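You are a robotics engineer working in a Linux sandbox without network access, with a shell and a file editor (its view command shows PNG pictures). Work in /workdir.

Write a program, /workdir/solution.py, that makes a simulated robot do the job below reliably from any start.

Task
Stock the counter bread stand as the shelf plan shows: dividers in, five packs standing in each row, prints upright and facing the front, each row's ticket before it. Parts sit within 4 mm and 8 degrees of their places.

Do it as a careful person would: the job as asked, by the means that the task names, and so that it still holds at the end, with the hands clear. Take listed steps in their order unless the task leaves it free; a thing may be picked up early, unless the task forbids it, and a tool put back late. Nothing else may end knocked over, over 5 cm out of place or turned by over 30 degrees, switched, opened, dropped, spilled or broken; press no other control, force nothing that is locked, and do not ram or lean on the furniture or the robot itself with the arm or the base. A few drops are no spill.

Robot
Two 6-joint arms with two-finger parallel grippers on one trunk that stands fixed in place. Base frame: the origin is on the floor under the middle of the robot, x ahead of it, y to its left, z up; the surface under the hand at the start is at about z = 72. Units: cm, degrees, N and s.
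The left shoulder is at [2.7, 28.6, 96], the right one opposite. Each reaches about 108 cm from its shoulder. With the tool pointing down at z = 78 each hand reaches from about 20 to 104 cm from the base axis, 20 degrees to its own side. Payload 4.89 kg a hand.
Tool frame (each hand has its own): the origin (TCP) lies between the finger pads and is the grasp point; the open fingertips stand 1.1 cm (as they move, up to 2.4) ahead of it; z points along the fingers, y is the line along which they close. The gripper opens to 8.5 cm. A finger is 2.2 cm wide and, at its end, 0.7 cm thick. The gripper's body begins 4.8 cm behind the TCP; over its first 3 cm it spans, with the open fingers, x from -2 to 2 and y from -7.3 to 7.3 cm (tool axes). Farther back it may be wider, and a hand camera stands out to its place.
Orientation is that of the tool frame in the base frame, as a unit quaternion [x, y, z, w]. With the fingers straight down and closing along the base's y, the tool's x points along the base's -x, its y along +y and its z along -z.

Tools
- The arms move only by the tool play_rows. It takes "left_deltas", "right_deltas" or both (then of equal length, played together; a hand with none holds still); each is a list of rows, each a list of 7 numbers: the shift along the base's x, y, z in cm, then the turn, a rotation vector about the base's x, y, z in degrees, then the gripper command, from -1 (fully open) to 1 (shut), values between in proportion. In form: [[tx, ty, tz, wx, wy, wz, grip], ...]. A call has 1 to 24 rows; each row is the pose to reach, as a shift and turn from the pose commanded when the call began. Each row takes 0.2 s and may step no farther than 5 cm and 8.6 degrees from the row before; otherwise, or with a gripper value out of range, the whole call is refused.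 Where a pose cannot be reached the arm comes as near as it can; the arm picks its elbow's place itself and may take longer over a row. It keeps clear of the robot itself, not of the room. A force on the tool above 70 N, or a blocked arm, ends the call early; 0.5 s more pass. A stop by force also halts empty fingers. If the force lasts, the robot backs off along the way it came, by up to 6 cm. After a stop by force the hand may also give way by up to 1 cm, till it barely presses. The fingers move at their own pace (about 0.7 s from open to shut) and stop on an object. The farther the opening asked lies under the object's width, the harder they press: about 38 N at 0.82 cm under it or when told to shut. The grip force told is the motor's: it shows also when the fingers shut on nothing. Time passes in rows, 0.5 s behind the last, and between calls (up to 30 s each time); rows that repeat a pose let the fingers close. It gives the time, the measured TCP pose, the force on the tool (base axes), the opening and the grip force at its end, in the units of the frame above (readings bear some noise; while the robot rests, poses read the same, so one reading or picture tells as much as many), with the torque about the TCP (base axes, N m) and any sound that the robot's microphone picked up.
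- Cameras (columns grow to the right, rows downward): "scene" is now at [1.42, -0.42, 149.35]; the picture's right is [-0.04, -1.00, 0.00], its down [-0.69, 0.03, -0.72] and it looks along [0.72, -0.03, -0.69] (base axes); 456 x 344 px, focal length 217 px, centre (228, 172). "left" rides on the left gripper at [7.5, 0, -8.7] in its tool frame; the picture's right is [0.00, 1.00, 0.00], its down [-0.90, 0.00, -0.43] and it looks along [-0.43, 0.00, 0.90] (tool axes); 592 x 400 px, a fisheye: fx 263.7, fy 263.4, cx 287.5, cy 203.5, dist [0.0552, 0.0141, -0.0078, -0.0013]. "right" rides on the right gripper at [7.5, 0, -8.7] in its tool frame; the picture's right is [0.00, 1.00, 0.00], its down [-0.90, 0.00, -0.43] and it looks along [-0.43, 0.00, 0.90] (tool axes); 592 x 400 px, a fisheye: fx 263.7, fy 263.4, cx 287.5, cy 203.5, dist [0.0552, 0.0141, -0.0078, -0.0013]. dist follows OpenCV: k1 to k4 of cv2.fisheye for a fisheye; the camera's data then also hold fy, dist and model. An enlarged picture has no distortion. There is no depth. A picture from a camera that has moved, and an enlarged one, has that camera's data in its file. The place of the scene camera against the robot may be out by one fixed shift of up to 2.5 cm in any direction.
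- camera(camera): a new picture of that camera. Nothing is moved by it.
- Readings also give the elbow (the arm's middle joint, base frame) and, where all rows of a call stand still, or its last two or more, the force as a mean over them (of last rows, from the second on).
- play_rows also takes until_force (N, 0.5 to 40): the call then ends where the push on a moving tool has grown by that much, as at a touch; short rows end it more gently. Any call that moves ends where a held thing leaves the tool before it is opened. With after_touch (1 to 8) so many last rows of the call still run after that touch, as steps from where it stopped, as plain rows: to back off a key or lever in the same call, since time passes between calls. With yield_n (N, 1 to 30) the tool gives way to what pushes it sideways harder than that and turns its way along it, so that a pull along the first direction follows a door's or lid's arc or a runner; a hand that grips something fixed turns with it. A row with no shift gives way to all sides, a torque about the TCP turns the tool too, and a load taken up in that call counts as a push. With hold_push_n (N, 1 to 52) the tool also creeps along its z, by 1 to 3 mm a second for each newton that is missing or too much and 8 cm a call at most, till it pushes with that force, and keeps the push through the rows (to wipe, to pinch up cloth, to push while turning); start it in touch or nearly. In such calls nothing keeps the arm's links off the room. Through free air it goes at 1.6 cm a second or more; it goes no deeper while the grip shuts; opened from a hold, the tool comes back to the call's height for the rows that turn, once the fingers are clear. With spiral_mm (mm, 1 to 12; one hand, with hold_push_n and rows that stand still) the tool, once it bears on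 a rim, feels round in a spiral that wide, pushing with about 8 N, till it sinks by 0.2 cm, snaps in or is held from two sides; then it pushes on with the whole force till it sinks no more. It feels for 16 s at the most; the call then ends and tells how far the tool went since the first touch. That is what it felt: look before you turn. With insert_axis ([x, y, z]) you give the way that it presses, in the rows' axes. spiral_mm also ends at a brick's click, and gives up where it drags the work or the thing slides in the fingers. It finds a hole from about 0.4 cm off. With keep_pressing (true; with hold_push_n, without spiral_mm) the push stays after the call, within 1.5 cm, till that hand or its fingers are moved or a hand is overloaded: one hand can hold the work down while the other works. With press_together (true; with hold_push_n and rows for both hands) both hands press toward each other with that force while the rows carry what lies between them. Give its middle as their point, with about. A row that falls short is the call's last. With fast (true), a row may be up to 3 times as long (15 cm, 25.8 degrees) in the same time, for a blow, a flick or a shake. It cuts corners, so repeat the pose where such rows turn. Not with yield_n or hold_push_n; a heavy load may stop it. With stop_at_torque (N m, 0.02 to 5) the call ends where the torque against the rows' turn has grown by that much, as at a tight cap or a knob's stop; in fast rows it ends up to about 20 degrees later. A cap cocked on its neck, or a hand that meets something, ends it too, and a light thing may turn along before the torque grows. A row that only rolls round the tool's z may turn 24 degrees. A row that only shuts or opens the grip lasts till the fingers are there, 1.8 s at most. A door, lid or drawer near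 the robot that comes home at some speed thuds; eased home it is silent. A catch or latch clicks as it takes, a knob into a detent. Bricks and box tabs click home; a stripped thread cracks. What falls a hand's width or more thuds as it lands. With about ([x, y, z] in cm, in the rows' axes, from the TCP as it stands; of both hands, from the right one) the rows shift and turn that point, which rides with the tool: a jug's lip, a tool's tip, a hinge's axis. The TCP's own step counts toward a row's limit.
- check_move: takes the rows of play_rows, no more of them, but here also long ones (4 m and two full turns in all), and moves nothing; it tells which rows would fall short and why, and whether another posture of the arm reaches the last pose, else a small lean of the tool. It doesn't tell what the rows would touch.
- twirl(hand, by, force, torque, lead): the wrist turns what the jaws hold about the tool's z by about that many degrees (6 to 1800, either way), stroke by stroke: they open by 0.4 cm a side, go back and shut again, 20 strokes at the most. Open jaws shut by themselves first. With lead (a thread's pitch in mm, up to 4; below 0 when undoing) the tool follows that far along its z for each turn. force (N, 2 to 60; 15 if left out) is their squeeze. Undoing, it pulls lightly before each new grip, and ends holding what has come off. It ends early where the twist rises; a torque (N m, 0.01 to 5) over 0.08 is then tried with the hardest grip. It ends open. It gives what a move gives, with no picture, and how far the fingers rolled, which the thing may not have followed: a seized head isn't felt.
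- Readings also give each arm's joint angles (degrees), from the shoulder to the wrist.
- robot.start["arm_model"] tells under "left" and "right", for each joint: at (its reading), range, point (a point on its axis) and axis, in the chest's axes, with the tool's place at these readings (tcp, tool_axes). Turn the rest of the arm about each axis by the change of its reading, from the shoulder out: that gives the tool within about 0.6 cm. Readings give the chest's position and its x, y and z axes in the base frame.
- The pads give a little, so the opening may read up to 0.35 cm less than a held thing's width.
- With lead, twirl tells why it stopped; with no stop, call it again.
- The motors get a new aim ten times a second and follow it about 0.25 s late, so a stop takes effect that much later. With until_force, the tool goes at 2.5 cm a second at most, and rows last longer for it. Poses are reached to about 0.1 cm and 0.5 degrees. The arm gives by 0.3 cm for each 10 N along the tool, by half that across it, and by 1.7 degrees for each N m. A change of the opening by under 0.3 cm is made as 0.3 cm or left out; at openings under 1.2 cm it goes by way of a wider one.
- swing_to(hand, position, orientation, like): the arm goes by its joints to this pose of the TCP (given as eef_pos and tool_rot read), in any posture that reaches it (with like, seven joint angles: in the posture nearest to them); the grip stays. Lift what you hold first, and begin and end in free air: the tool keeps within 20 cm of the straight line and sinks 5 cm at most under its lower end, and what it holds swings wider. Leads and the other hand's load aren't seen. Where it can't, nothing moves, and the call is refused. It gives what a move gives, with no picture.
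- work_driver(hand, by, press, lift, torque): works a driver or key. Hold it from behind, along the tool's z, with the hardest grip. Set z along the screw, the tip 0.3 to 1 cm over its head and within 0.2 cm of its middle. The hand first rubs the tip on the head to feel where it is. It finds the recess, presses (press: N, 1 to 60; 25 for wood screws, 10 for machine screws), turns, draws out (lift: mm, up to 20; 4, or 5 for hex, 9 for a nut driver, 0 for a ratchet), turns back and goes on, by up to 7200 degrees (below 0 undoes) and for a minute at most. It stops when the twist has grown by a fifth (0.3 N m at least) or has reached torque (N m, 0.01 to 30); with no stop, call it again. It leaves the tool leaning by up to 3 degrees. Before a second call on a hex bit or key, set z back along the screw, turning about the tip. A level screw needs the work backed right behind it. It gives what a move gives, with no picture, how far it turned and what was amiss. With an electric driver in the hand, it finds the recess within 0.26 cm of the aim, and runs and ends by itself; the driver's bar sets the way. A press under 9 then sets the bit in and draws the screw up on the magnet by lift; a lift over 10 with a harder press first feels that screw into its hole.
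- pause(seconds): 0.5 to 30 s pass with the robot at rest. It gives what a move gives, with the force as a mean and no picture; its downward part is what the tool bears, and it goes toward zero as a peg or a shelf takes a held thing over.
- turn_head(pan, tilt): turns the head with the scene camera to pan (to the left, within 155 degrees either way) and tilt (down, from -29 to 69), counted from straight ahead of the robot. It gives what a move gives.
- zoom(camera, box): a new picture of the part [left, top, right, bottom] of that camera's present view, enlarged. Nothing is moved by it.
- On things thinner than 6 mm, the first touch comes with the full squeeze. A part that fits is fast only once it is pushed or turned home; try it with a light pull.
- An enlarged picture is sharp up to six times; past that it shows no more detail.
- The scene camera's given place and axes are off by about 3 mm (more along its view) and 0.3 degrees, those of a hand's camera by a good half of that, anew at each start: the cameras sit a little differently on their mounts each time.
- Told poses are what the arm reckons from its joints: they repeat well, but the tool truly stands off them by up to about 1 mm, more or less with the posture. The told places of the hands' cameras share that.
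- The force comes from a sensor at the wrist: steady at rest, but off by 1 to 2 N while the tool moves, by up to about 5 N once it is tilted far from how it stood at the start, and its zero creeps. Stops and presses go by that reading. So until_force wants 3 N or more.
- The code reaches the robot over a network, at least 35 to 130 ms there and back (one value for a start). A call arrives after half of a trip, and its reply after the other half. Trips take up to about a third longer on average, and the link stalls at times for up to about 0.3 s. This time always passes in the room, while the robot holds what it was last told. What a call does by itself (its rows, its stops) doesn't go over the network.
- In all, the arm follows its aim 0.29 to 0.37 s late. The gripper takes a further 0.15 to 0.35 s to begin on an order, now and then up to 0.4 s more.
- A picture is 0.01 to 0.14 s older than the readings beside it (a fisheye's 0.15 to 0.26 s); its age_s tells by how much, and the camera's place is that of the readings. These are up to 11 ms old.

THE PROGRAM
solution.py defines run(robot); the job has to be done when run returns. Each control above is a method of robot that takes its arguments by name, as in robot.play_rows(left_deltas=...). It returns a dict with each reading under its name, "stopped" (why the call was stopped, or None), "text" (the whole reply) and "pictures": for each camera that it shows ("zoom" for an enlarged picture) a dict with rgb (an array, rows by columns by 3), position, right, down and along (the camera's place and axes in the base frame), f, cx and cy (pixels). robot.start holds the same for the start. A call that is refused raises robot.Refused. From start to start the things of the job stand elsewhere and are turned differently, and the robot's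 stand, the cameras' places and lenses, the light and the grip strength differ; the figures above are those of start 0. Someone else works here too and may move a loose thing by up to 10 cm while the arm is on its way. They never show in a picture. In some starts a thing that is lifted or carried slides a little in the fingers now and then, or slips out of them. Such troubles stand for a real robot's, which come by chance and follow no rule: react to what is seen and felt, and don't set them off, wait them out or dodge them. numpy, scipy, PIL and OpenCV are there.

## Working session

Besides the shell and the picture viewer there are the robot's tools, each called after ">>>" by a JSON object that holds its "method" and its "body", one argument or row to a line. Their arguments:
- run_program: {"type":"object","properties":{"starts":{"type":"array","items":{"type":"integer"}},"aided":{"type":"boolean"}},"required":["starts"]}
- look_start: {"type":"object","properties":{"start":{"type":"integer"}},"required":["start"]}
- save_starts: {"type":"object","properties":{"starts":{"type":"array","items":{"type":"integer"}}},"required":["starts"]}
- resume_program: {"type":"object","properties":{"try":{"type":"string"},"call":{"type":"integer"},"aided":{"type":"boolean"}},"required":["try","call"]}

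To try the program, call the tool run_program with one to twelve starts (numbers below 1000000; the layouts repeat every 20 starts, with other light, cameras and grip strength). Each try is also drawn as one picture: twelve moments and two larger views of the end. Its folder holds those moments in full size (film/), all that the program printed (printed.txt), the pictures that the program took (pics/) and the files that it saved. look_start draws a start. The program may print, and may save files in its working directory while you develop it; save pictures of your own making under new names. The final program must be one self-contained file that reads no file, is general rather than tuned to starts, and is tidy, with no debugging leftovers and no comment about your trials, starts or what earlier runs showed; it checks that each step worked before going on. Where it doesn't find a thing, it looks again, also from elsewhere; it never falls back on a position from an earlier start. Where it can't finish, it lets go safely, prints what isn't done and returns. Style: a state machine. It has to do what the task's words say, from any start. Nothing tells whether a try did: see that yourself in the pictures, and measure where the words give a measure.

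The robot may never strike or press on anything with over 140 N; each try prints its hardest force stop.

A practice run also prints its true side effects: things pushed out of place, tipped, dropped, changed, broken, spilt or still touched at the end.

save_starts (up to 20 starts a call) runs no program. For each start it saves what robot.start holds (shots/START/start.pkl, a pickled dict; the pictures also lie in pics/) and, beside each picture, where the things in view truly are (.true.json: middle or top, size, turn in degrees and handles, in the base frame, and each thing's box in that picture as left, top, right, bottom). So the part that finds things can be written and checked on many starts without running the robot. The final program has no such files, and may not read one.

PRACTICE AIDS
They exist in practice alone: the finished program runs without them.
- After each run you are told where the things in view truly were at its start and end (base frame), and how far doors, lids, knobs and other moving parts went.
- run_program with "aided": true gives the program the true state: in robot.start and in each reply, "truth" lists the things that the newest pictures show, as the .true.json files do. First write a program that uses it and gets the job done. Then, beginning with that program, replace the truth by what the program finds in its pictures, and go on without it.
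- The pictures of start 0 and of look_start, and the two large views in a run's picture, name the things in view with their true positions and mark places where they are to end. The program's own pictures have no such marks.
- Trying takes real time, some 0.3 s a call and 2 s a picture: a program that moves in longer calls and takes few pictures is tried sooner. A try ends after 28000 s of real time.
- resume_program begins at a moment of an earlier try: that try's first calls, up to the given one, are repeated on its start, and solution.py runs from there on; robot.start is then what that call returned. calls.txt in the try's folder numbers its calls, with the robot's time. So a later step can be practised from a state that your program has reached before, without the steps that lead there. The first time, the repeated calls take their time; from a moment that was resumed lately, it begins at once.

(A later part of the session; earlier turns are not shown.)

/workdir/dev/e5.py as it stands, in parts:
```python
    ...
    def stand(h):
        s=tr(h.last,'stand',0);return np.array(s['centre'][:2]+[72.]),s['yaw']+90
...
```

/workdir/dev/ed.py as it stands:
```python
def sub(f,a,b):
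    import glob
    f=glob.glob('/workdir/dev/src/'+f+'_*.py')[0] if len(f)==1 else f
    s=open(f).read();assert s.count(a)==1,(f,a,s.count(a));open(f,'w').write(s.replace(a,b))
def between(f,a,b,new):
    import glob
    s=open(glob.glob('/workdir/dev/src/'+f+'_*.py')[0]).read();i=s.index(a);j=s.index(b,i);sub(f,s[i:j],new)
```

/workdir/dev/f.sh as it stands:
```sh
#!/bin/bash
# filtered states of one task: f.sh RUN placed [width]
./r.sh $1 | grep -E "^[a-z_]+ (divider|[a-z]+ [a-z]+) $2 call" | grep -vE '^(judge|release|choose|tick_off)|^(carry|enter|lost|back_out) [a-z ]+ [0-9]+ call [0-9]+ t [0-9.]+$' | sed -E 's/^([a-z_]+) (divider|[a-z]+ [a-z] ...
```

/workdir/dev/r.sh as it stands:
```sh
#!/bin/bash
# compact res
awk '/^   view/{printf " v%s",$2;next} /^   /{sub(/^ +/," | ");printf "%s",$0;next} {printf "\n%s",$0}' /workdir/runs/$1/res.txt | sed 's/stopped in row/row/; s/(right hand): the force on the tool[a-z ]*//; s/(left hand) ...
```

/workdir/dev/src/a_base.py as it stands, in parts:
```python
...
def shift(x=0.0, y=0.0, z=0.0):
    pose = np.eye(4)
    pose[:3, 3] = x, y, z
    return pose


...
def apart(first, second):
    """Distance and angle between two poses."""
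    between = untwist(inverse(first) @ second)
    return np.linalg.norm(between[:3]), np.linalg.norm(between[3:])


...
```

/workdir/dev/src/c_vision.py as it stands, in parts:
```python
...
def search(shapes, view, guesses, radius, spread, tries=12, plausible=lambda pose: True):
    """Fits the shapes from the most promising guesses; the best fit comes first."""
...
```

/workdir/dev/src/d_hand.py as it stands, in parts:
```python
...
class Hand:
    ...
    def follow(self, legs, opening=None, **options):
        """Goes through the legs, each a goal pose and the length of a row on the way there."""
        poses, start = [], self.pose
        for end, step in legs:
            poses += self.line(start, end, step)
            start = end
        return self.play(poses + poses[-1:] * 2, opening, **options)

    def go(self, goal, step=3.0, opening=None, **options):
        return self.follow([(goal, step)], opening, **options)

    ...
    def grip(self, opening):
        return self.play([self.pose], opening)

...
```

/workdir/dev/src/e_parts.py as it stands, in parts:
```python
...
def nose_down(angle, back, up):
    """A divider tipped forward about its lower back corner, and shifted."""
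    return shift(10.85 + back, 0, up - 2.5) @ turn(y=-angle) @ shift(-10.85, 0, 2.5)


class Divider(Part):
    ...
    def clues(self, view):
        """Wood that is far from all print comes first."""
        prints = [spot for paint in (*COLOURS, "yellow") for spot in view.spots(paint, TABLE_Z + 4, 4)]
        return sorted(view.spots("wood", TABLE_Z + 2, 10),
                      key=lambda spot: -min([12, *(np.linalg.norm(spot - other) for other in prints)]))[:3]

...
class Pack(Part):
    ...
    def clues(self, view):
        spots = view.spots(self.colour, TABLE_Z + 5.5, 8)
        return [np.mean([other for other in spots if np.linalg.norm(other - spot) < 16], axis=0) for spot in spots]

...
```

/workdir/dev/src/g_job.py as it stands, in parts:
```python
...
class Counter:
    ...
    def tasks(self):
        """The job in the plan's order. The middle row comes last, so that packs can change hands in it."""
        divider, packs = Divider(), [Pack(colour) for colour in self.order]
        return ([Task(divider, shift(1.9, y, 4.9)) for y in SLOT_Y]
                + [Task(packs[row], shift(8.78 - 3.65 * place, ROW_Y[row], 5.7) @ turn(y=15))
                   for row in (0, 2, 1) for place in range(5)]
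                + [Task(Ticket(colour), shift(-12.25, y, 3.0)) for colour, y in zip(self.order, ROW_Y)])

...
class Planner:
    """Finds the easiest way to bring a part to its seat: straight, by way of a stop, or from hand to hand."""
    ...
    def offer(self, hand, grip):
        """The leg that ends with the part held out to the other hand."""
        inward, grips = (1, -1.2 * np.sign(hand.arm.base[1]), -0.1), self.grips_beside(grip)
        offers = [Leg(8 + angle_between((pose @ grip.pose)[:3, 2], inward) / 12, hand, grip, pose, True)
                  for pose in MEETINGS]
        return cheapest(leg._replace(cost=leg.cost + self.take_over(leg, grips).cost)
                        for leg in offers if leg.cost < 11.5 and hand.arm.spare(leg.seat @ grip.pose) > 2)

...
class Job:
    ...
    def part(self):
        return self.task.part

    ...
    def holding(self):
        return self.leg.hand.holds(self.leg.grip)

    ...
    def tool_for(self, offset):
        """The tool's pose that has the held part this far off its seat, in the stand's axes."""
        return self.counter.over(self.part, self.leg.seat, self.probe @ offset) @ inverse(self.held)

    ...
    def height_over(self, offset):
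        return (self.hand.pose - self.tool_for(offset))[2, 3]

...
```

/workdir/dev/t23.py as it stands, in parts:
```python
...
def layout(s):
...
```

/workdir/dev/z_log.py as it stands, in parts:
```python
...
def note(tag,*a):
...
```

>>> {"method": "run_program", "body": {
  "starts": [51,43,40],
  "aided": true
}}

```text
start 51: the program ran to its end; ended at 161 s after 82 calls; force stops 0; side effects: none; picture: runs/031_start51/film.png
truly, at the start (base frame, cm): counter bread stand middle [70.8, -4.8, 76.0], turned -91.0 degrees; row divider middle [63.6, -45.7, 75.3], turned -85.0 degrees; row divider middle [63.9, -49.3, 75.3], turned -85.0 degrees; fresh soft roll pack middle [58.1, -34.1, 75.7], turned -90.0 degrees; fresh soft roll pack middle [63.3, -34.0, 75.7], turned -90.0 degrees; fresh soft roll pack middle [68.5, -34.0, 75.7], turned -90.0 degrees; fresh soft roll pack middle [73.7, -34.0, 75.7], turned -90.0 degrees; fresh soft roll pack middle [78.8, -34.0, 75.7], turned -91.0 degrees; soft roll ticket middle [89.3, -40.8, 75.0], turned -93.0 degrees; fresh milk roll pack middle [59.9, 38.4, 75.7], turned -73.0 degrees; fresh milk roll pack middle [64.9, 39.9, 75.7], turned -74.0 degrees; fresh milk roll pack middle [69.8, 41.4, 75.7], turned -73.0 degrees; fresh milk roll pack middle [74.8, 42.9, 75.7], turned -73.0 degrees; fresh milk roll pack middle [79.7, 44.4, 75.7], turned -74.0 degrees; milk roll ticket middle [90.1, -25.6, 75.0], turned -93.0 degrees; fresh bean roll pack middle [63.5, 26.4, 75.7], turned -73.0 degrees
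truly, at the end (base frame, cm): counter bread stand middle [70.8, -4.8, 76.0], turned -91.0 degrees; row divider middle [72.9, 1.5, 76.9], turned -91.0 degrees; row divider middle [72.6, -11.1, 76.9], turned -91.0 degrees; fresh soft roll pack middle [58.1, -34.1, 75.7], turned -90.0 degrees; fresh soft roll pack middle [63.3, -34.0, 75.7], turned -90.0 degrees; fresh soft roll pack middle [68.5, -34.0, 75.7], turned -90.0 degrees; fresh soft roll pack middle [73.7, -34.0, 75.7], turned -90.0 degrees; fresh soft roll pack middle [78.8, -34.0, 75.7], turned -91.0 degrees; soft roll ticket middle [89.3, -40.8, 75.0], turned -93.0 degrees; fresh milk roll pack middle [59.9, 38.4, 75.7], turned -73.0 degrees; fresh milk roll pack middle [64.9, 39.9, 75.7], turned -74.0 degrees; fresh milk roll pack middle [69.8, 41.4, 75.7], turned -73.0 degrees; fresh milk roll pack middle [74.8, 42.9, 75.7], turned -73.0 degrees; fresh milk roll pack middle [79.7, 44.4, 75.7], turned -74.0 degrees; milk roll ticket middle [90.1, -25.6, 75.0], turned -93.0 degrees; fresh bean roll pack middle [63.5, 26.4, 75.7], turned -73.0 degrees
The stand is stocked.

start 43: the program ran to its end; ended at 160 s after 81 calls; force stops 0; side effects: none; picture: runs/031_start43/film.png
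truly, at the start (base frame, cm): counter bread stand middle [82.2, 1.1, 76.0], turned 170.0 degrees; row divider middle [79.6, -39.8, 75.3], turned -81.0 degrees; row divider middle [80.2, -43.4, 75.3], turned -81.0 degrees; fresh soft roll pack middle [67.1, -25.4, 75.7], turned -87.0 degrees; fresh soft roll pack middle [72.3, -25.1, 75.7], turned -87.0 degrees; fresh soft roll pack middle [77.5, -24.7, 75.7], turned -87.0 degrees; fresh soft roll pack middle [82.6, -24.4, 75.7], turned -87.0 degrees; fresh soft roll pack middle [87.7, -24.1, 75.7], turned -87.0 degrees; soft roll ticket middle [98.0, -35.4, 75.0], turned -123.0 degrees; fresh milk roll pack middle [73.0, 43.1, 75.7], turned -91.0 degrees; fresh milk roll pack middle [78.2, 43.0, 75.7], turned -92.0 degrees; fresh milk roll pack middle [83.4, 42.9, 75.7], turned -91.0 degrees; fresh milk roll pack middle [88.6, 42.8, 75.7], turned -91.0 degrees; fresh milk roll pack middle [93.7, 42.7, 75.7], turned -92.0 degrees; milk roll ticket middle [106.3, -22.6, 75.0], turned -123.0 degrees; fresh bean roll pack middle [72.7, 30.6, 75.7], turned -91.0 degrees
truly, at the end (base frame, cm): counter bread stand middle [82.2, 1.1, 76.0], turned 170.0 degrees; row divider middle [88.0, -1.8, 76.9], turned -10.0 degrees; row divider middle [75.7, 0.3, 76.9], turned 170.0 degrees; fresh soft roll pack middle [67.1, -25.4, 75.7], turned -87.0 degrees; fresh soft roll pack middle [72.3, -25.1, 75.7], turned -87.0 degrees; fresh soft roll pack middle [77.5, -24.7, 75.7], turned -87.0 degrees; fresh soft roll pack middle [82.6, -24.4, 75.7], turned -87.0 degrees; fresh soft roll pack middle [87.7, -24.1, 75.7], turned -87.0 degrees; soft roll ticket middle [98.0, -35.4, 75.0], turned -123.0 degrees; fresh milk roll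 pack middle [73.0, 43.1, 75.7], turned -91.0 degrees; fresh milk roll pack middle [78.2, 43.0, 75.7], turned -92.0 degrees; fresh milk roll pack middle [83.4, 42.9, 75.7], turned -91.0 degrees; fresh milk roll pack middle [88.6, 42.8, 75.7], turned -91.0 degrees; fresh milk roll pack middle [93.7, 42.7, 75.7], turned -92.0 degrees; milk roll ticket middle [106.3, -22.6, 75.0], turned -123.0 degrees; fresh bean roll pack middle [72.7, 30.6, 75.7], turned -91.0 degrees
The stand is stocked.

start 40: the program ran to its end; ended at 158 s after 80 calls; force stops 0; side effects: none; picture: runs/031_start40/film.png
truly, at the start (base frame, cm): counter bread stand middle [76.9, -5.4, 76.0], turned -95.0 degrees; row divider middle [80.9, -47.7, 75.3], turned -74.0 degrees; row divider middle [81.9, -51.1, 75.3], turned -74.0 degrees; fresh soft roll pack middle [68.1, -35.3, 75.7], turned -86.0 degrees; fresh soft roll pack middle [73.3, -34.9, 75.7], turned -86.0 degrees; fresh soft roll pack middle [78.5, -34.4, 75.7], turned -86.0 degrees; fresh soft roll pack middle [83.7, -34.0, 75.7], turned -86.0 degrees; fresh soft roll pack middle [88.8, -33.6, 75.7], turned -86.0 degrees; soft roll ticket middle [98.6, -41.4, 75.0], turned -122.0 degrees; fresh milk roll pack middle [69.3, 40.8, 75.7], turned -88.0 degrees; fresh milk roll pack middle [74.5, 41.0, 75.7], turned -88.0 degrees; fresh milk roll pack middle [79.6, 41.3, 75.7], turned -88.0 degrees; fresh milk roll pack middle [84.8, 41.5, 75.7], turned -88.0 degrees; fresh milk roll pack middle [89.9, 41.8, 75.7], turned -88.0 degrees; milk roll ticket middle [106.7, -28.5, 75.0], turned -122.0 degrees; fresh bean roll pack middle [69.8, 28.3, 75.7], turned -88.0 degrees
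truly, at the end (base frame, cm): counter bread stand middle [76.9, -5.4, 76.0], turned -95.0 degrees; row divider middle [79.3, 0.7, 76.9], turned -95.0 degrees; row divider middle [78.3, -11.9, 76.9], turned -95.0 degrees; fresh soft roll pack middle [68.1, -35.3, 75.7], turned -86.0 degrees; fresh soft roll pack middle [73.3, -34.9, 75.7], turned -86.0 degrees; fresh soft roll pack middle [78.5, -34.4, 75.7], turned -86.0 degrees; fresh soft roll pack middle [83.7, -34.0, 75.7], turned -86.0 degrees; fresh soft roll pack middle [88.8, -33.6, 75.7], turned -86.0 degrees; soft roll ticket middle [98.6, -41.4, 75.0], turned -122.0 degrees; fresh milk roll pack middle [69.3, 40.8, 75.7], turned -88.0 degrees; fresh milk roll pack middle [74.5, 41.0, 75.7], turned -88.0 degrees; fresh milk roll pack middle [79.6, 41.3, 75.7], turned -88.0 degrees; fresh milk roll pack middle [84.8, 41.5, 75.7], turned -88.0 degrees; fresh milk roll pack middle [89.9, 41.8, 75.7], turned -88.0 degrees; milk roll ticket middle [106.7, -28.5, 75.0], turned -122.0 degrees; fresh bean roll pack middle [69.8, 28.3, 75.7], turned -88.0 degrees
The stand is stocked.
```

```bash
cd /workdir/dev; for s in 51 43; do echo == $s; grep -E '^(perch|feel_wall|insert|   T|   sag|   wall)' ../runs/031_start$s/res.txt | sed -E 's/ divider.*//; s/^   (sag|wall) ([-0-9.]+).*/\1 \2/; s/   T TRUE//; s/  */ /g' | head -44; done
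```

```text
== 51
 [ 1.04 6.33 14.7 ] y0 t4 h[83.5, 90.0] hand [ 1.19 6.3 14.7 ] -0.1 [-0.18 -0.6 0.1 ] [ 0.09 -0.05 0. ]
perch
 [1.04 6.33 6.4 ] y0 t4 h[75.1, 81.6] hand [1.14 6.31 6.34] 0.0 [-0.5 -0.01 0.3 ] [ 0.04 -0.05 0.05]
 [1.04 6.33 6. ] y0 t6 h[74.4, 81.7] hand [1.17 6.31 5.96] 0.1 [-1.1 0.07 1.1 ] [-0.01 -0.22 0.02]
sag 0.27
 [1.04 6.33 6. ] y0 t6 h[74.4, 81.7] hand [1.16 6.31 5.96] 0.0 [-0.61 0.38 0.3 ] [-0.05 -0.1 0.02]
 [1.04 6.33 6. ] y0 t6 h[74.4, 81.7] hand [1.16 6.3 5.65] 0.0 [-0.7 -0.12 0.7 ] [ 0.02 -0.11 0.01]
 [1.04 6.33 6. ] y0 t6 h[74.4, 81.7] hand [1.16 6.3 5.67] 0.1 [-0.4 -0.01 -0.1 ] [-0.01 -0.09 0.01]
feel_wall
 [0.94 6.33 8.8 ] y0 t3 h[77.8, 83.8] hand [1.12 6.38 8.43] -0.1 [ 0.31 -0.19 -0.3 ] [ 0.03 0.05 -0.04]
 [1.84 6.35 8.8 ] y0 t3 h[77.8, 83.7] hand [1.99 6.39 8.41] -0.1 [ 0.18 0.6 -0.5 ] [-0.07 0.11 -0.03]
wall 0.16
 [1.84 6.35 8.8 ] y0 t2 h[77.9, 83.8] hand [1.99 6.39 8.48] -0.1 [-0.04 1.4 -0.4 ] [-0.19 0.07 -0.04]
wall 0.17
insert
 [1.94 6.35 5.1 ] y0 t0 h[74.5, 79.7] hand [2.07 6.36 4.74] 0.2 [-0.4 -0.01 0. ] [-0.01 -0.05 0.02]
 [1.94 6.35 5. ] y0 t0 h[74.4, 79.6] hand [2.05 6.35 4.63] 0.2 [-0.6 -0.12 -0.6 ] [ 0.01 -0.07 0.01]
 [1.94 6.35 4.9 ] y0 t0 h[74.4, 79.4] hand [2.05 6.34 6.31] 0.1 [-0.4 0.19 -0.4 ] [-0.03 -0.05 0.01]
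 [1.94 6.35 4.9 ] y0 t0 h[74.4, 79.4] hand [ 2.14 6.3 15.54] -0.4 [-0.28 -0.81 0.2 ] [ 0.12 -0.04 -0.02]
 [ 1.06 -6.27 14.7 ] y0 t4 h[83.5, 89.9] hand [ 1.13 -6.24 14.71] 0.1 [-0.63 1.08 -0.8 ] [-0.13 -0.09 0.03]
perch
 [ 1.06 -6.27 6.3 ] y0 t5 h[74.9, 81.6] hand [ 1.15 -6.28 6.28] 0.1 [-0.4 -0.01 0.7 ] [0.03 0.06 0.03]
 [ 1.16 -6.27 6. ] y0 t6 h[74.4, 81.7] hand [ 1.18 -6.28 5.99] 0.1 [-0.51 0.49 1.2 ] [-0.02 -0.02 0.02]
sag 0.3
 [ 1.16 -6.27 6. ] y0 t6 h[74.4, 81.7] hand [ 1.18 -6.28 6. ] 0.1 [-1. 0.07 0.2 ] [-0.01 -0.16 0.04]
 [ 1.16 -6.27 6. ] y0 t6 h[74.4, 81.7] hand [ 1.16 -6.28 5.73] 0.1 [-0.7 0.18 0.4 ] [-0.02 -0.1 0.03]
 [ 1.16 -6.27 6. ] y0 t6 h[74.4, 81.7] hand [ 1.16 -6.28 5.73] 0.1 [-0.7 0.18 0.3 ] [-0.02 -0.11 0.02]
feel_wall
 [ 0.96 -6.18 8.6 ] y0 t2 h[77.9, 83.4] hand [ 1.02 -6.2 8.39] -0.2 [-0.21 0.49 -1.1 ] [-0.08 -0.03 -0.05]
 [ 1.86 -6.25 8.7 ] y0 t2 h[77.8, 83.6] hand [ 1.97 -6.21 8.42] -0.2 [-0.49 -0.51 -1. ] [ 0.06 0.01 -0.03]
wall 0.18
 [ 1.86 -6.25 8.7 ] y0 t2 h[77.8, 83.6] hand [ 1.97 -6.21 8.42] -0.2 [-1.08 -0.63 -1. ] [ 0.05 -0.07 -0.02]
wall 0.18
insert
 [ 1.96 -6.25 5.1 ] y0 t1 h[74.5, 79.7] hand [ 2.03 -6.25 4.81] 0.1 [-2.91 0.33 0.7 ] [-0.09 -0.06 0.03]
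 [ 1.96 -6.25 5. ] y0 t1 h[74.4, 79.6] hand [ 2.03 -6.26 4.68] 0.1 [-0.59 -0.42 1.1 ] [ 0.04 -0.11 0.02]
 [ 1.96 -6.25 4.9 ] y0 t0 h[74.4, 79.4] hand [ 2.02 -6.24 6.27] 0.1 [ 0.11 -0.5 0. ] [0.07 0.02 0.02]
 [ 1.96 -6.25 4.9 ] y0 t0 h[74.4, 79.4] hand [ 2.08 -6.23 15.62] 0.1 [-1.2 -0.03 -0.6 ] [ 0.02 -0.15 -0.02]
== 43
 [ 0.72 6.32 14.7 ] y179 t4 h[83.4, 90.0] hand [ 0.47 6.19 14.94] -179.8 [ 0.09 -0.49 0.1 ] [ 0.12 -0.03 -0.02]
perch
 [0.72 6.32 6.3 ] y179 t5 h[74.9, 81.7] hand [0.42 6.17 6.52] -179.7 [-0.72 -0.53 2.1 ] [ 0.09 -0.01 0.01]
 [0.72 6.32 6.2 ] y179 t5 h[74.7, 81.7] hand [0.39 6.2 6.41] -179.7 [-1.28 -0.23 2.5 ] [ 0.05 -0.04 0.01]
sag 0.46
 [0.72 6.32 6. ] y179 t6 h[74.4, 81.7] hand [0.49 6.24 6.35] 179.9 [-0.03 0.2 0.2 ] [ 0.03 -0.02 0.01]
 [0.72 6.32 6. ] y179 t6 h[74.4, 81.7] hand [0.4 6.12 6.01] 179.9 [-0.83 0.67 0.9 ] [-0.04 -0.15 0.04]
 [0.73 6.22 6. ] y179 t6 h[74.4, 81.7] hand [0.4 6.15 6.01] -179.8 [-0.74 1.9 0.7 ] [ 0.02 -0.15 0.14]
feel_wall
 [0.73 6.22 8.7 ] y179 t2 h[77.7, 83.6] hand [0.45 6.14 8.62] -179.8 [-0.37 0.95 0.1 ] [ 0.09 -0.06 0.11]
 [1.84 6.31 8.7 ] y179 t2 h[77.9, 83.5] hand [1.51 6.2 8.63] 179.9 [-1.69 1.53 0. ] [ 0.06 -0.11 0.15]
wall 0.45
 [1.84 6.31 8.7 ] y179 t2 h[77.8, 83.5] hand [1.5 6.18 8.62] -179.9 [-0.9 1.06 -0.2 ] [ 0.01 -0.05 0.07]
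wall 0.44
insert
 [1.85 6.21 5.1 ] y179 t1 h[74.4, 79.8] hand [1.53 6.16 5.05] -180.0 [-5.64 3.78 5. ] [ 0.04 -0.5 0.27]
 [1.85 6.21 5.1 ] y179 t1 h[74.4, 79.8] hand [1.53 6.16 5.05] -180.0 [-5.66 3.88 4.9 ] [ 0.04 -0.51 0.27]
 [1.85 6.21 4.9 ] y179 t0 h[74.4, 79.4] hand [2.58 6.18 6.62] 180.0 [-0.58 0.41 1.2 ] [-0.01 -0.13 0.04]
 [1.85 6.21 4.9 ] y179 t0 h[74.4, 79.4] hand [ 2.74 6.17 15.44] 179.7 [-1.25 0.19 -0.4 ] [ 0.02 -0.16 0. ]
 [ 1.03 -6.11 14.7 ] y0 t4 h[83.4, 90.0] hand [ 1.02 -6.18 14.7 ] 0.1 [-0.49 0.53 0.2 ] [-0.05 -0.08 0.01]
perch
 [ 1.06 -6.31 6.3 ] y0 t5 h[74.9, 81.6] hand [ 1.03 -6.35 6.27] -0.2 [-0.62 0.1 0.6 ] [-0.03 0.01 0.01]
 [ 1.06 -6.31 6.2 ] y0 t5 h[74.7, 81.6] hand [ 1.05 -6.32 6.19] -0.2 [-0.38 -0.16 0.5 ] [0. 0.05 0. ]
sag 0.5
 [ 1.04 -6.21 6. ] y0 t6 h[74.4, 81.6] hand [ 1.05 -6.33 6.19] -0.2 [-0.43 0.13 0. ] [ 0. -0.08 -0.01]
 [ 1.04 -6.21 6. ] y0 t6 h[74.4, 81.6] hand [ 1.05 -6.31 5.64] -0.2 [-0.21 0.07 -0.3 ] [ 0.02 -0.04 0.01]
 [ 1.04 -6.21 6. ] y0 t6 h[74.4, 81.6] hand [ 1.05 -6.32 5.64] -0.2 [-0.08 -0.72 -0.2 ] [ 0.03 -0. -0.02]
feel_wall
 [ 0.94 -6.23 8.8 ] y0 t2 h[77.9, 83.7] hand [ 0.98 -6.34 8.43] -0.0 [-0.9 -1.27 -0.6 ] [-0.08 -0.03 -0.15]
 [ 1.55 -6.23 8.8 ] y0 t2 h[77.9, 83.7] hand [ 1.54 -6.33 8.48] -0.2 [-1.36 -0.33 -1. ] [-0.08 -0.23 -0.07]
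wall -0.12
 [ 1.76 -6.29 8.8 ] y0 t2 h[77.8, 83.7] hand [ 1.83 -6.34 8.44] -0.2 [-1.18 -0.81 -0.5 ] [ 0.01 -0.09 -0.05]
wall 0.15
 [ 1.76 -6.29 8.8 ] y0 t2 h[77.8, 83.7] hand [ 1.83 -6.35 8.43] -0.0 [-1.92 -0.63 -0.2 ] [-0.03 -0.2 -0.05]
wall 0.15
insert
 [ 1.86 -6.28 5.1 ] y0 t1 h[74.4, 79.9] hand [ 1.83 -6.35 4.8 ] -0.1 [-1.33 -3.57 1.4 ] [-0.12 -0.13 -0.06]
 [ 1.86 -6.28 5.1 ] y0 t1 h[74.4, 79.8] hand [ 1.83 -6.35 4.77] -0.1 [-1.99 -4.49 3.2 ] [-0.08 -0.31 -0.07]
 [ 1.86 -6.28 4.9 ] y0 t0 h[74.4, 79.4] hand [ 1.82 -6.37 6.44] -0.1 [-0.58 -0.2 0. ] [ 0.02 -0.09 0.02]
 [ 1.86 -6.28 4.9 ] y0 t0 h[74.4, 79.4] hand [ 1.98 -6.2 15.45] 0.3 [-0.72 0.08 -0.3 ] [-0. -0.11 -0.01]
```

```bash
cd /workdir/dev; cat > t52.py <<'E'
import glob,re,sys
for f in sorted(glob.glob('/workdir/runs/0*/res.txt')):
    n=f.split('/')[3]
    if n<sys.argv[1]: continue
    L=open(f).read().split('\n');st='';tg=0
    if any('dropplan' in l for l in L): continue
    for i,l in enumerate(L):
        if l[:1].isalpha():
            st=l
            if l.startswith('grasp'): tg=int(re.search(r'call (\d+)',l)[1])
        if 'left the tool' in l and not st.startswith(('grasp','lean','take')):
            nx=next((x for x in L[i:i+14] if x.startswith('   part')),'')
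            c=int(re.search(r'call (\d+)',l)[1]);c0=int(re.search(r'call (\d+)',st)[1])
            print(n.replace('_start',':'),' '.join(st.split()[:3]),'+%d'%(c-c0),re.search(r'row \d+',l)[0],'z',re.search(r', ([\d.]+)\], \[',l)[1],re.sub(r'\s+',' ',re.sub(r'part \w+ [a-z]*|err.*|roll,lean','',nx)))
E
python t52.py 014
```

```text
015:1 carry blue pack +1 row 5 z 80.77 
020:0 carry blue pack +1 row 6 z 80.83  1.0 at [-6.57 46.01 3.58] [ 0. -2.1] yaw 9.5 
020:7 carry green pack +2 row 6 z 90.06 Traceback (most recent call last):
  File "/workdir/dev/t52.py", line 13, in <module>
    c=int(re.search(r'call (\d+)',l)[1]);c0=int(re.search(r'call (\d+)',st)[1])
                                                ~~~~~~~~~~~~~~~~~~~~~~~~~~~^^^
TypeError: 'NoneType' object is not subscriptable
```

```bash
cd /workdir/dev; sed -i "s/c0=int(re.search(r'call (\\\\d+)',st)\[1\])/c0=int((re.search(r'call (\\\\d+)',st) or [0,0])[1])/" t52.py; python t52.py 014 2>&1 | cut -c1-150; ./f.sh 030_start44 18 200 | head -20
```

```text
015:1 carry blue pack +1 row 5 z 80.77 
020:0 carry blue pack +1 row 6 z 80.83  1.0 at [-6.57 46.01 3.58] [ 0. -2.1] yaw 9.5 
020:7 carry green pack +2 row 6 z 90.06 
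022:15 X 3.38 3.47/0.9(1.3s) +66 row 1 z 77.72 
022:15 X 3.35 3.43/1.4(1.6s) +78 row 1 z 77.71 
022:15 X 3.42 3.47/1.3(1.4s) +166 row 1 z 77.7 
022:15 X 3.42 3.47/1.3(1.4s) +170 row 1 z 77.74 
022:15 X 3.42 3.47/1.3(1.4s) +174 row 1 z 77.8 
022:15 X 3.38 3.47/2.1(2.0s!) +186 row 1 z 77.66 
022:15 X 3.38 3.47/2.1(2.0s!) +188 row 1 z 77.66 
022:15 X 2.7 3.23/16.0(2.0s) +292 row 1 z 77.65 
023:15 X 3.36 1.6:3.67/0.1 +71 row 1 z 77.85 
023:15 X 3.36 1.6:3.64/0.0 +109 row 1 z 77.78 
023:15 X 3.36 1.6:3.43/2.5 +130 row 1 z 77.78 
024:15 X 3.36 1.7:3.67/0.2 +83 row 1 z 77.73 
024:15 X 3.36 1.7:3.67/0.2 +97 row 1 z 77.6 
024:15 X 3.27 F +191 row 1 z 77.74 
025:21 carry blue pack +1 row 6 z 80.96  1.0 at [-9.19 43.42 3.8 ] [-0. 15.] yaw 12.6 
025:24 carry pink pack +1 row 5 z 80.84  1.0 at [-30.26 4.38 3.67] [-0.1 -0.2] yaw 88.8 
025:24 carry blue pack +2 row 13 z 90.04  1.0 at [-42.26 20.42 3.63] [-0. 15.7] yaw 85.2 
025:30 carry blue pack +1 row 2 z 78.7  1.0 at [-5.66 44.07 3.69] [-0.1 13.3] yaw 22.0 
025:30 carry blue pack +2 row 4 z 86.15  1.0 at [-5.66 44.07 3.69] [-0.1 13.3] yaw 22.0 
025:30 carry green ticket +2 row 7 z 89.99  1.0 at [ 15.19 -43.31 3. ] [ 0. -0.2] yaw 3.6 
025:33 carry blue pack +2 row 6 z 90.05  1.0 at [10.63 43.14 3.68] [ 0. 15.8] yaw -8.2 
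025:39 carry green pack +2 row 5 z 89.93  1.0 at [ 4.17 -28.71 3.67] [-0.4 -2.2] yaw 1.8 
025:39 carry blue pack +1 row 5 z 80.92  1.0 at [ 0.51 43.03 3.79] [-0. 16.6] yaw -0.4 
030:40 carry pink pack +1 row 5 z 80.89  70.43 at [ 3.65 34.78 3.94] [ -9.8 -43.5] yaw 3.2 
030:40 enter blue ticket +1 row 5 z 84.75  10.31 at [-12.39 -6.63 3.47] [ 0.4 176.1] yaw -180.0 
030:43 carry green pack +1 row 5 z 80.82  38.9 at [27.79 -6.2 3.99] [-1.7 -0.9] yaw 104.2 
030:43 carry blue ticket +2 row 5 z 89.61  12.92 at [19.03 27.58 3.23] [ -0.2 174.5] yaw -112.3 
030:44 carry blue ticket +2 row 11 z 90.01  38.78 at [18.6 10.12 0.21] [-1.1 86.5] yaw -179.9 
030:46 carry green pack +1 row 6 z 80.86  42.28 at [-10.49 -27.44 3.74] [-0.8 3.9] yaw -1.5 
030:46 carry pink pack +2 row 5 z 89.92  57.02 at [15.89 31.26 4.05] [-11.3 -39.7] yaw -19.6 
030:48 carry green pack +1 row 5 z 80.79  37.05 at [-14.05 -29.13 3.82] [-0.6 -0.1] yaw -10.7 
030:51 carry green pack +2 row 6 z 89.91  65.88 at [ 6.89 -29.76 4.19] [-12.3 -45.8] yaw -5.3 
find@529 v99
approach@533 | leg right 0 1.26 0.0 1
aim@534 v100 | 1.0 at [25.37 11.85 2.99] rl [ 0. -0.4] yaw 86.3 
grasp@535 | seize 0 0.4 27.8 [-0.3 0.5 0. ]
carry@538 | STOP 540 row 11 the held thing left the tool [90.23 -16.79 90.01] [0.1 0.2 0.2] | THUD call 540
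trace@540 v101 v102 v103 | 38.78 at [18.6 10.12 0.21] rl [-1.1 86.5] yaw -179.9 
approach@546 | leg right 18 9.5 0.0 1
grasp@547 | seize 0 5.59 19.3 [-2.6 -0.1 10. ]
check_offer@553 v104 v105 v106 | 9.64 at [-2.3 -9.68 30.09] rl [ 0. 179.2] yaw -57.7 
take_over@559 | seize 0 0.4 28.0 [4.9 5. 0.1]
align@568 v107 | stand 0.95 [78.16 -0.53 72.02] -81.0 | 0.84 at [-12.29 -1.16 14.34] rl [-0.1 -0.1] yaw 0.2 
insert@570 | STOP 571 row 23 [76.27 11.61 77.68] [0.5 1.7 1.4] | in [ 0. 0.03 -0.08] [0.5 1.7 1.4] 
verify@573 v108 | stand 0.91 [78.14 -0.48 72.01] -81.1 | 0.45 at [-12.21 0.07 2.96] rl [-0. -0.1] yaw -0.1 
```

```bash
cd /workdir/dev; PYTHONPATH=. python - <<'E'
from ed import sub, between
sub('d','''    def passes(self, tool):''','''    def feel(self, goal, step):
        """Goes gently toward the goal till it gets no farther, as one stop may be noise. Gives the way that is left."""
        left = np.inf
        while self.go(goal, step, until_force=3):
            before, left = left, apart(self.pose, goal)[0]
            if left > before - 0.06:
                return left
        return 0.0

    def passes(self, tool):''')
sub('e','''    entry, push, let_go = nose_down(-4.2, -1, 9), 10, 1.2''','''    entry, push, let_go = nose_down(-5.8, -1, 9), 10, 1.2''')
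between('e','''    perch = nose_down(-4.2, -1, 0)''','''    def clues(self, view):
        """Wood''','''    perch = nose_down(-5.8, -1, 0)
    way_down = [(nose_down(9.8, 0, 5.0), 0.15), (nose_down(0, 0, 1.3), 0.2), (shift(z=-0.3), 0.15)]
    probes = [(0, 0), (-0.5, 0), (-0.5, 0.2), (-0.5, -0.2)]

''')
between('g','''        touched = hand.follow([(self.tool_for(shift(z=up) @ perch)''','''        hand.grip(self.leg.grip.ajar)
        hand.go(self.tool_for(perch), 0.4''','''        hand.go(self.tool_for(shift(z=1) @ perch), 0.4, until_force=5)
        short = hand.feel(self.tool_for(shift(z=-0.7) @ perch), 0.15)
        note("sag", self.height_over(perch), hand.force)
        if not 0 < short < 3.5:
            return self.back_out
''')
between('g','''        hand, back, felt = self.hand, self.counter.stand[:3, 0], -0.7''','''        return self.insert if self.holding() else self.lost''','''        start, wall, beyond = (self.tool_for(nose_down(5, x, 5.0)) for x in (-0.7, 0, 1.3))
        if self.hand.go(start, 0.7):
            return self.back_out
        if self.hand.feel(beyond, 0.06) > 1.3:
            self.hand.feel(beyond, 0.06)
        felt = (self.hand.pose - wall)[:3, 3] @ self.counter.stand[:3, 0]
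        note("wall", felt, self.hand.force)
        self.probe = shift(x=felt - 0.04) @ self.probe
''')
E
cat t47.py; sed -n '/^def strewn/,$p' src/c_vision.py
```

```text
# offline: replay traces of a run through traced + planner.  t47.py RUN [idx..]
_m5=__name__;__name__='x'
exec(open('t23.py').read())
for run in sys.argv[1].split(','):
  R=Run(run);s=int(run.split('start')[1])%20;C,H,src=layout(s);r=R0();r.start=H[0].link.readings
  for i,e in enumerate(R.v):
    n=[x[1] for x in R.notes(i) if x[0]=='part']
    if not n or e[8] not in('trace','check_offer') or (sys.argv[2:] and str(i) not in sys.argv[2:]): continue
    J=Job(r);J.counter=C;C.stand=e[7];T=C.tasks();k=[t.part.name for t in T].index(n[0][0]);J.todo=T[k:];C.placed=T[:2]
    V=iter([R.view(j) for j in(i-2,i-1,i)]);J.views_of=lambda *a:[next(V)];P0=n[0][2]
    if 'pack' in n[0][0]: J.loose[J.part]=[t for t in truth(R.view(i).truth,NAMES[J.part.colour]) if apart(t,P0)[0]>3]
    t0=time.time()
    if not J.traced([P0[:3,3]*[1,1,0]+[2,2,75 if e[8]=='trace' else 102]]): print(i,'none');continue
    o=''
    if e[8]=='trace':
        leg=J.planner().first_leg(J.seen,J.crowd,J.failures);G=J.part.grips+J.part.edge_grips
        o='cost %.1f g%s aside %.1f'%(leg.cost,leg.grip and G.index(leg.grip),leg.aside)
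        if leg.in_the_air: pl=J.planner();o+=' taker %d'%G.index(pl.take_over(leg,pl.grips_beside(leg.grip)).grip)
    print(run[9:],i,n[0][0],J.seen[:3,3].round(),roll_and_lean(J.seen).round(),len(J.crowd),o,'%.0fs'%(time.time()-t0),flush=True)
def strewn(spot, radius, count=30000):
    """Poses in all postures round a spot."""
    chance, poses = np.random.default_rng(0), np.tile(np.eye(4), (count, 1, 1))
    poses[:, :3, :3] = Rotation.from_quat(chance.normal(size=(count, 4))).as_matrix()
    poses[:, :2, 3] = spot[:2] + chance.normal(0, radius / 2, (count, 2))
    poses[:, 2, 3] = spot[2] + chance.uniform(-3, 6, count)
    return poses
```

```bash
cd /workdir/dev; sed -n '/^def search/,/^def strewn/p' src/c_vision.py | sed -n '14,200p'; grep -n -A3 'def on_counter' src/*.py; OMP_NUM_THREADS=1 python t47.py 029_start11 116 119
```

```text
    """Guesses that put the origin of a posture at each spot."""
    return [shift(*spot) @ turn(z=angle) @ posture for spot in spots for angle in range(0, 360, step)]


# ---------------------------------------------------------------- finding a part in any posture

def evidence(view, skin, known):
    """For each shape of a skin, the log odds that a pixel shows its paint and not just anything in the view.

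    Pixels that are hidden, or that a known part (skin, pose) accounts for, tell nothing."""
    tones = np.log(view.colour + 0.05) @ np.array([[1, 0, 0], [-1, 1, 1], [0, -1, 0]], np.float32)
    cell = np.array([0.03, 0.03, 0.1])
    cells = tuple(np.clip(tones / cell + 40, 0, 79).astype(int).transpose(2, 0, 1))
    counts = np.zeros((80, 80, 80))
    np.add.at(counts, cells, 1)
    usual = ndimage.gaussian_filter(counts, 1)[cells] / counts.sum() / cell.prod()
    grid = np.stack(np.meshgrid(*(np.arange(2, size, 4) for size in view.size)), axis=-1)
    shown = view.shows(view.onto(grid, TABLE_Z + 3).reshape(-1, 3)).reshape(grid.shape[:2])
    shown = cv2.resize(shown.astype(np.float32), view.size.tolist())
    odds = []
    for shape in skin:
        tone, spread = np.array(TONES[shape.paint], np.float32)
        likely = sum(share * np.exp(-0.5 * np.sum(((tones - tone * (faded, faded, 1)) / spread) ** 2, axis=2))
                     for faded, share in ((1, 0.65), (0.7, 0.25), (0.45, 0.1))) / (2.5 * spread).prod()
        taken = [view.cover(other, pose) for others, pose in known for other in others if other.paint == shape.paint]
        most = np.where(cv2.dilate(sum(taken, np.zeros(shown.shape)), np.ones((15, 15))) > 0, 0, 3.5)
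        odds.append(shown * np.minimum(np.log(0.2 + 0.8 * likely / usual), most).astype(np.float32))
    return odds


def likeness(skin, views, odds, poses):
    """The evidence for each pose, added up over the visible area of the skin. Film shows only where it is edge-on."""
    total = np.zeros(len(poses))
    for view, maps in zip(views, odds):
        local = (inverse(view.pose)[:3] @ poses).astype(np.float32)
        sight = -np.einsum("nij,ni->nj", local[..., :3], unit(local[..., 3]))
        for shape, image in zip(skin, maps):
            points = local[..., :3] @ shape.middles.T.astype(np.float32) + local[..., 3:]
            pixels = view.focal * (points[:, :2] / points[:, 2:]).transpose(0, 2, 1) + view.centre
            seen = sight @ shape.areas.T
            if shape.paint == "film":
                seen = 0.35 * np.linalg.norm(shape.areas, axis=1) - np.abs(seen)
            total += np.sum(sample(image, pixels) * np.maximum(seen, 0), axis=1)
    return total / len(views)


def locate(skin, views, guesses, known=()):
    """The pose that the views speak for most, bred from the guesses; it is none of the known ones."""
    def rated(poses):
        places = poses[:, :3, 3]
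        free = np.all([np.linalg.norm(places - pose[:3, 3], axis=1) > 3 for _, pose in known], axis=0)
        lowest = places[:, 2] + np.min(poses[:, 2, :3] @ surface.T, axis=1)
        return np.where(free, likeness(skin, views, odds, poses) - 20 * np.maximum(TABLE_Z - 0.2 - lowest, 0), -100)

    chance, poses = np.random.default_rng(0), np.array(guesses)
    surface = np.concatenate([shape.middles for shape in skin])
    sharp = [evidence(view, skin, known) for view in views]
    for blur, stride, kept, brood in ((7, 1.0, 500, 12), (4, 0.6, 150, 16), (2.5, 0.3, 30, 30), (2, 0.1, 6, 100)):
        odds = [[cv2.GaussianBlur(image, (0, 0), blur) for image in maps] for maps in sharp]
        poses = poses[np.argsort(-rated(poses))]
        _, firsts = np.unique(np.round(poses[:, :3, [1, 3]] / (stride, 3 * stride)), axis=0, return_index=True)
        poses = poses[np.sort(firsts)[:kept]]
        for _ in range(7):
            changes = [np.eye(4), turn(x=180), turn(y=180), turn(z=180),
                       *map(twist, chance.normal(0, stride, (brood - 4, 6)) * [0.6, 0.6, 0.6, 10, 18, 10])]
            offspring = poses[:, None] @ np.array(changes)
            scores = rated(offspring.reshape(-1, 4, 4)).reshape(len(poses), -1)
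            poses = offspring[np.arange(len(poses)), scores.argmax(1)]
    return Fit(poses[scores.max(1).argmax()], scores.max())


def woodwork(views, spot):
    """Points in the low cartons and racks round a spot."""
    tops = filled(shift(*spot[:2], TABLE_Z + 2.2), (-9, -9, -0.1), (9, 9, 0.1))
    votes = 0
    for view in views:
        wooden = cv2.morphologyEx(view.tint("wood"), cv2.MORPH_CLOSE, np.ones((9, 9), np.uint8))
        votes += np.where(sample(wooden, view.project(tops)[None])[0] > 0.3, 1, -1) * view.shows(tops)
    return np.concatenate([tops[votes > 0] - depth * UP for depth in (0, 0.5, 1, 1.5, 2)])


def strewn(spot, radius, count=30000):
src/c_vision.py:74:def on_counter(points):
src/c_vision.py-75-    return (np.abs(points[..., 0] - 80) < 42) & (np.abs(points[..., 1]) < 80)
src/c_vision.py-76-
src/c_vision.py-77-
11 116 pink ticket [ 83. -30.  73.] [  4. -81.] 8199 cost 10.8 g24 aside -0.4 taker 1 2s
11 119 pink ticket [ 83. -30.  72.] [  0. -83.] 8272 cost inf g0 aside 0.0 2s
```

```bash
cd /workdir/dev; sed -n 1,30p t23.py | cut -c1-220; cat > t53.py <<'E'
# which edge grips have an offer, per hand
_m5=__name__;__name__='x'
exec(open('t23.py').read())
for s in map(int,sys.argv[2:]):
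  C,H,src=layout(s);T=C.tasks()
  for k in {'t':(17,19),'p':(2,7),'d':(0,)}[sys.argv[1]]:
    C.placed=T[:k];pl=Planner(C,H,T[k]);t0=time.time()
    for h in H: print(s,k,h.side[0],' '.join('%.0f'%min(99,pl.offer(h,g).cost) for g in T[k].part.edge_grips).replace('99','-'),'%.0fs'%(time.time()-t0))
E
OMP_NUM_THREADS=1 python t53.py t 11; OMP_NUM_THREADS=1 python t53.py p 11 3 4
```

```text
# offline planning over all layouts
exec(open('/workdir/dev/h.py').read())
import json
class R0: pass
def plan_pose(s):
    f=f'/tmp/plan{s}.pkl'
    if os.path.exists(f): return pickle.load(open(f,'rb'))
    for d in sorted(glob.glob('/workdir/runs/0[1-9]*_start*/log.pkl'))[::-1]:
        if int(d.split('start')[1].split('/')[0])%20==s:
            try:
                for e in Run(d.split('/')[3]).v:
                    for b in e[4]:
                        if tuple(b[1])[1]<-20: pickle.dump(b[0],open(f,'wb'));return b[0]
            except Exception: pass
def layout(s):
    r=R0();r.start=pickle.load(open(f'/workdir/shots/{s}/start.pkl','rb'));link=Link(r);H=[Hand(link,x) for x in('left','right')]
    T={}
    for c in ('scene','left','right'):
        for t in json.load(open(f'/workdir/shots/{s}/pics/000_{c}.true.json'))['things']: T[t['name'],tuple(t['centre'])]=t
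    p={'truth':list(T.values())};C=Counter();C.stand=S=truth(p,'stand')[0];C.order=COLOURS;C.plan=plan_pose(s)
    if C.plan is None:
        q={10:(92.2,-15.2,-6),11:(97.2,3.3,2)}.get(s,(S[0,3]+21,S[1,3]+3,0));C.plan=shift(q[0],q[1],72.1)@turn(z=q[2])@PLAN_LEAN
    m=truth(p,'milk roll pack')[0];g=truth(p,'soft roll pack')[0];tk=truth(p,'soft roll ticket')[0]
    col=lambda m,y=0:[levelled(m)@shift(5.17*k,y)@turn(y=15) for k in range(5)]
    return C,H,truth(p,'divider')[:2]+col(g)+col(m,-12.5)+col(m)+[tk,tk@shift(y=15.2),tk@shift(y=7.6)]
if __name__=='__main__':
  rng=np.random.default_rng(int(os.environ.get('SEED',0)));J=float(os.environ.get('J',0))
  for s in map(int,sys.argv[1:] or range(20)):
    C,H,src=layout(s);o=[];t0=time.time()
    D=shift(*rng.uniform(-J,J,2));C.stand=D@C.stand;C.plan=D@C.plan
11 17 l 10 10 9 10 12 12 10 10 10 9 12 12 1s
11 17 r 10 10 9 10 12 12 10 10 10 9 12 12 2s
11 19 l 10 10 9 10 12 12 10 10 10 9 12 12 1s
11 19 r 10 10 10 10 12 12 10 10 10 10 12 12 2s
11 2 l - - 15 - 15 - - 10 - - - 10 - - 14 - 14 - - 11 - - - 11 1s
11 2 r - - 10 - 10 - - 10 - - - 10 - - 11 - 11 - - 10 - - - 10 2s
11 7 l - - 11 - 11 - - 10 - - - 10 - - 10 - 10 - - 10 - - - 10 1s
11 7 r - - 11 - 11 - - 14 - - - 14 - - 12 - 12 - - 14 - - - 14 2s
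3 2 l - - - - - - - 18 - - - 18 - - - - - - - 18 - - - 18 1s
3 2 r - - 19 - 19 - - 14 - - - 14 - - 19 - 19 - - 13 - - - 13 2s
3 7 l - - 11 - 11 - - 10 - - - 10 - - 10 - 10 - - 10 - - - 10 1s
3 7 r - - 12 - 12 - - 13 - - - 13 - - 12 - 12 - - 12 - - - 12 1s
4 2 l - - 17 - 17 - - 12 - - - 12 - - 16 - 16 - - 13 - - - 13 1s
4 2 r - - 18 - 18 - - 12 - - - 12 - - 18 - 18 - - 11 - - - 11 1s
4 7 l - - 12 - 12 - - 12 - - - 12 - - 12 - 12 - - 13 - - - 13 1s
4 7 r - - 12 - 12 - - 11 - - - 11 - - 12 - 12 - - 10 - - - 10 2s
```

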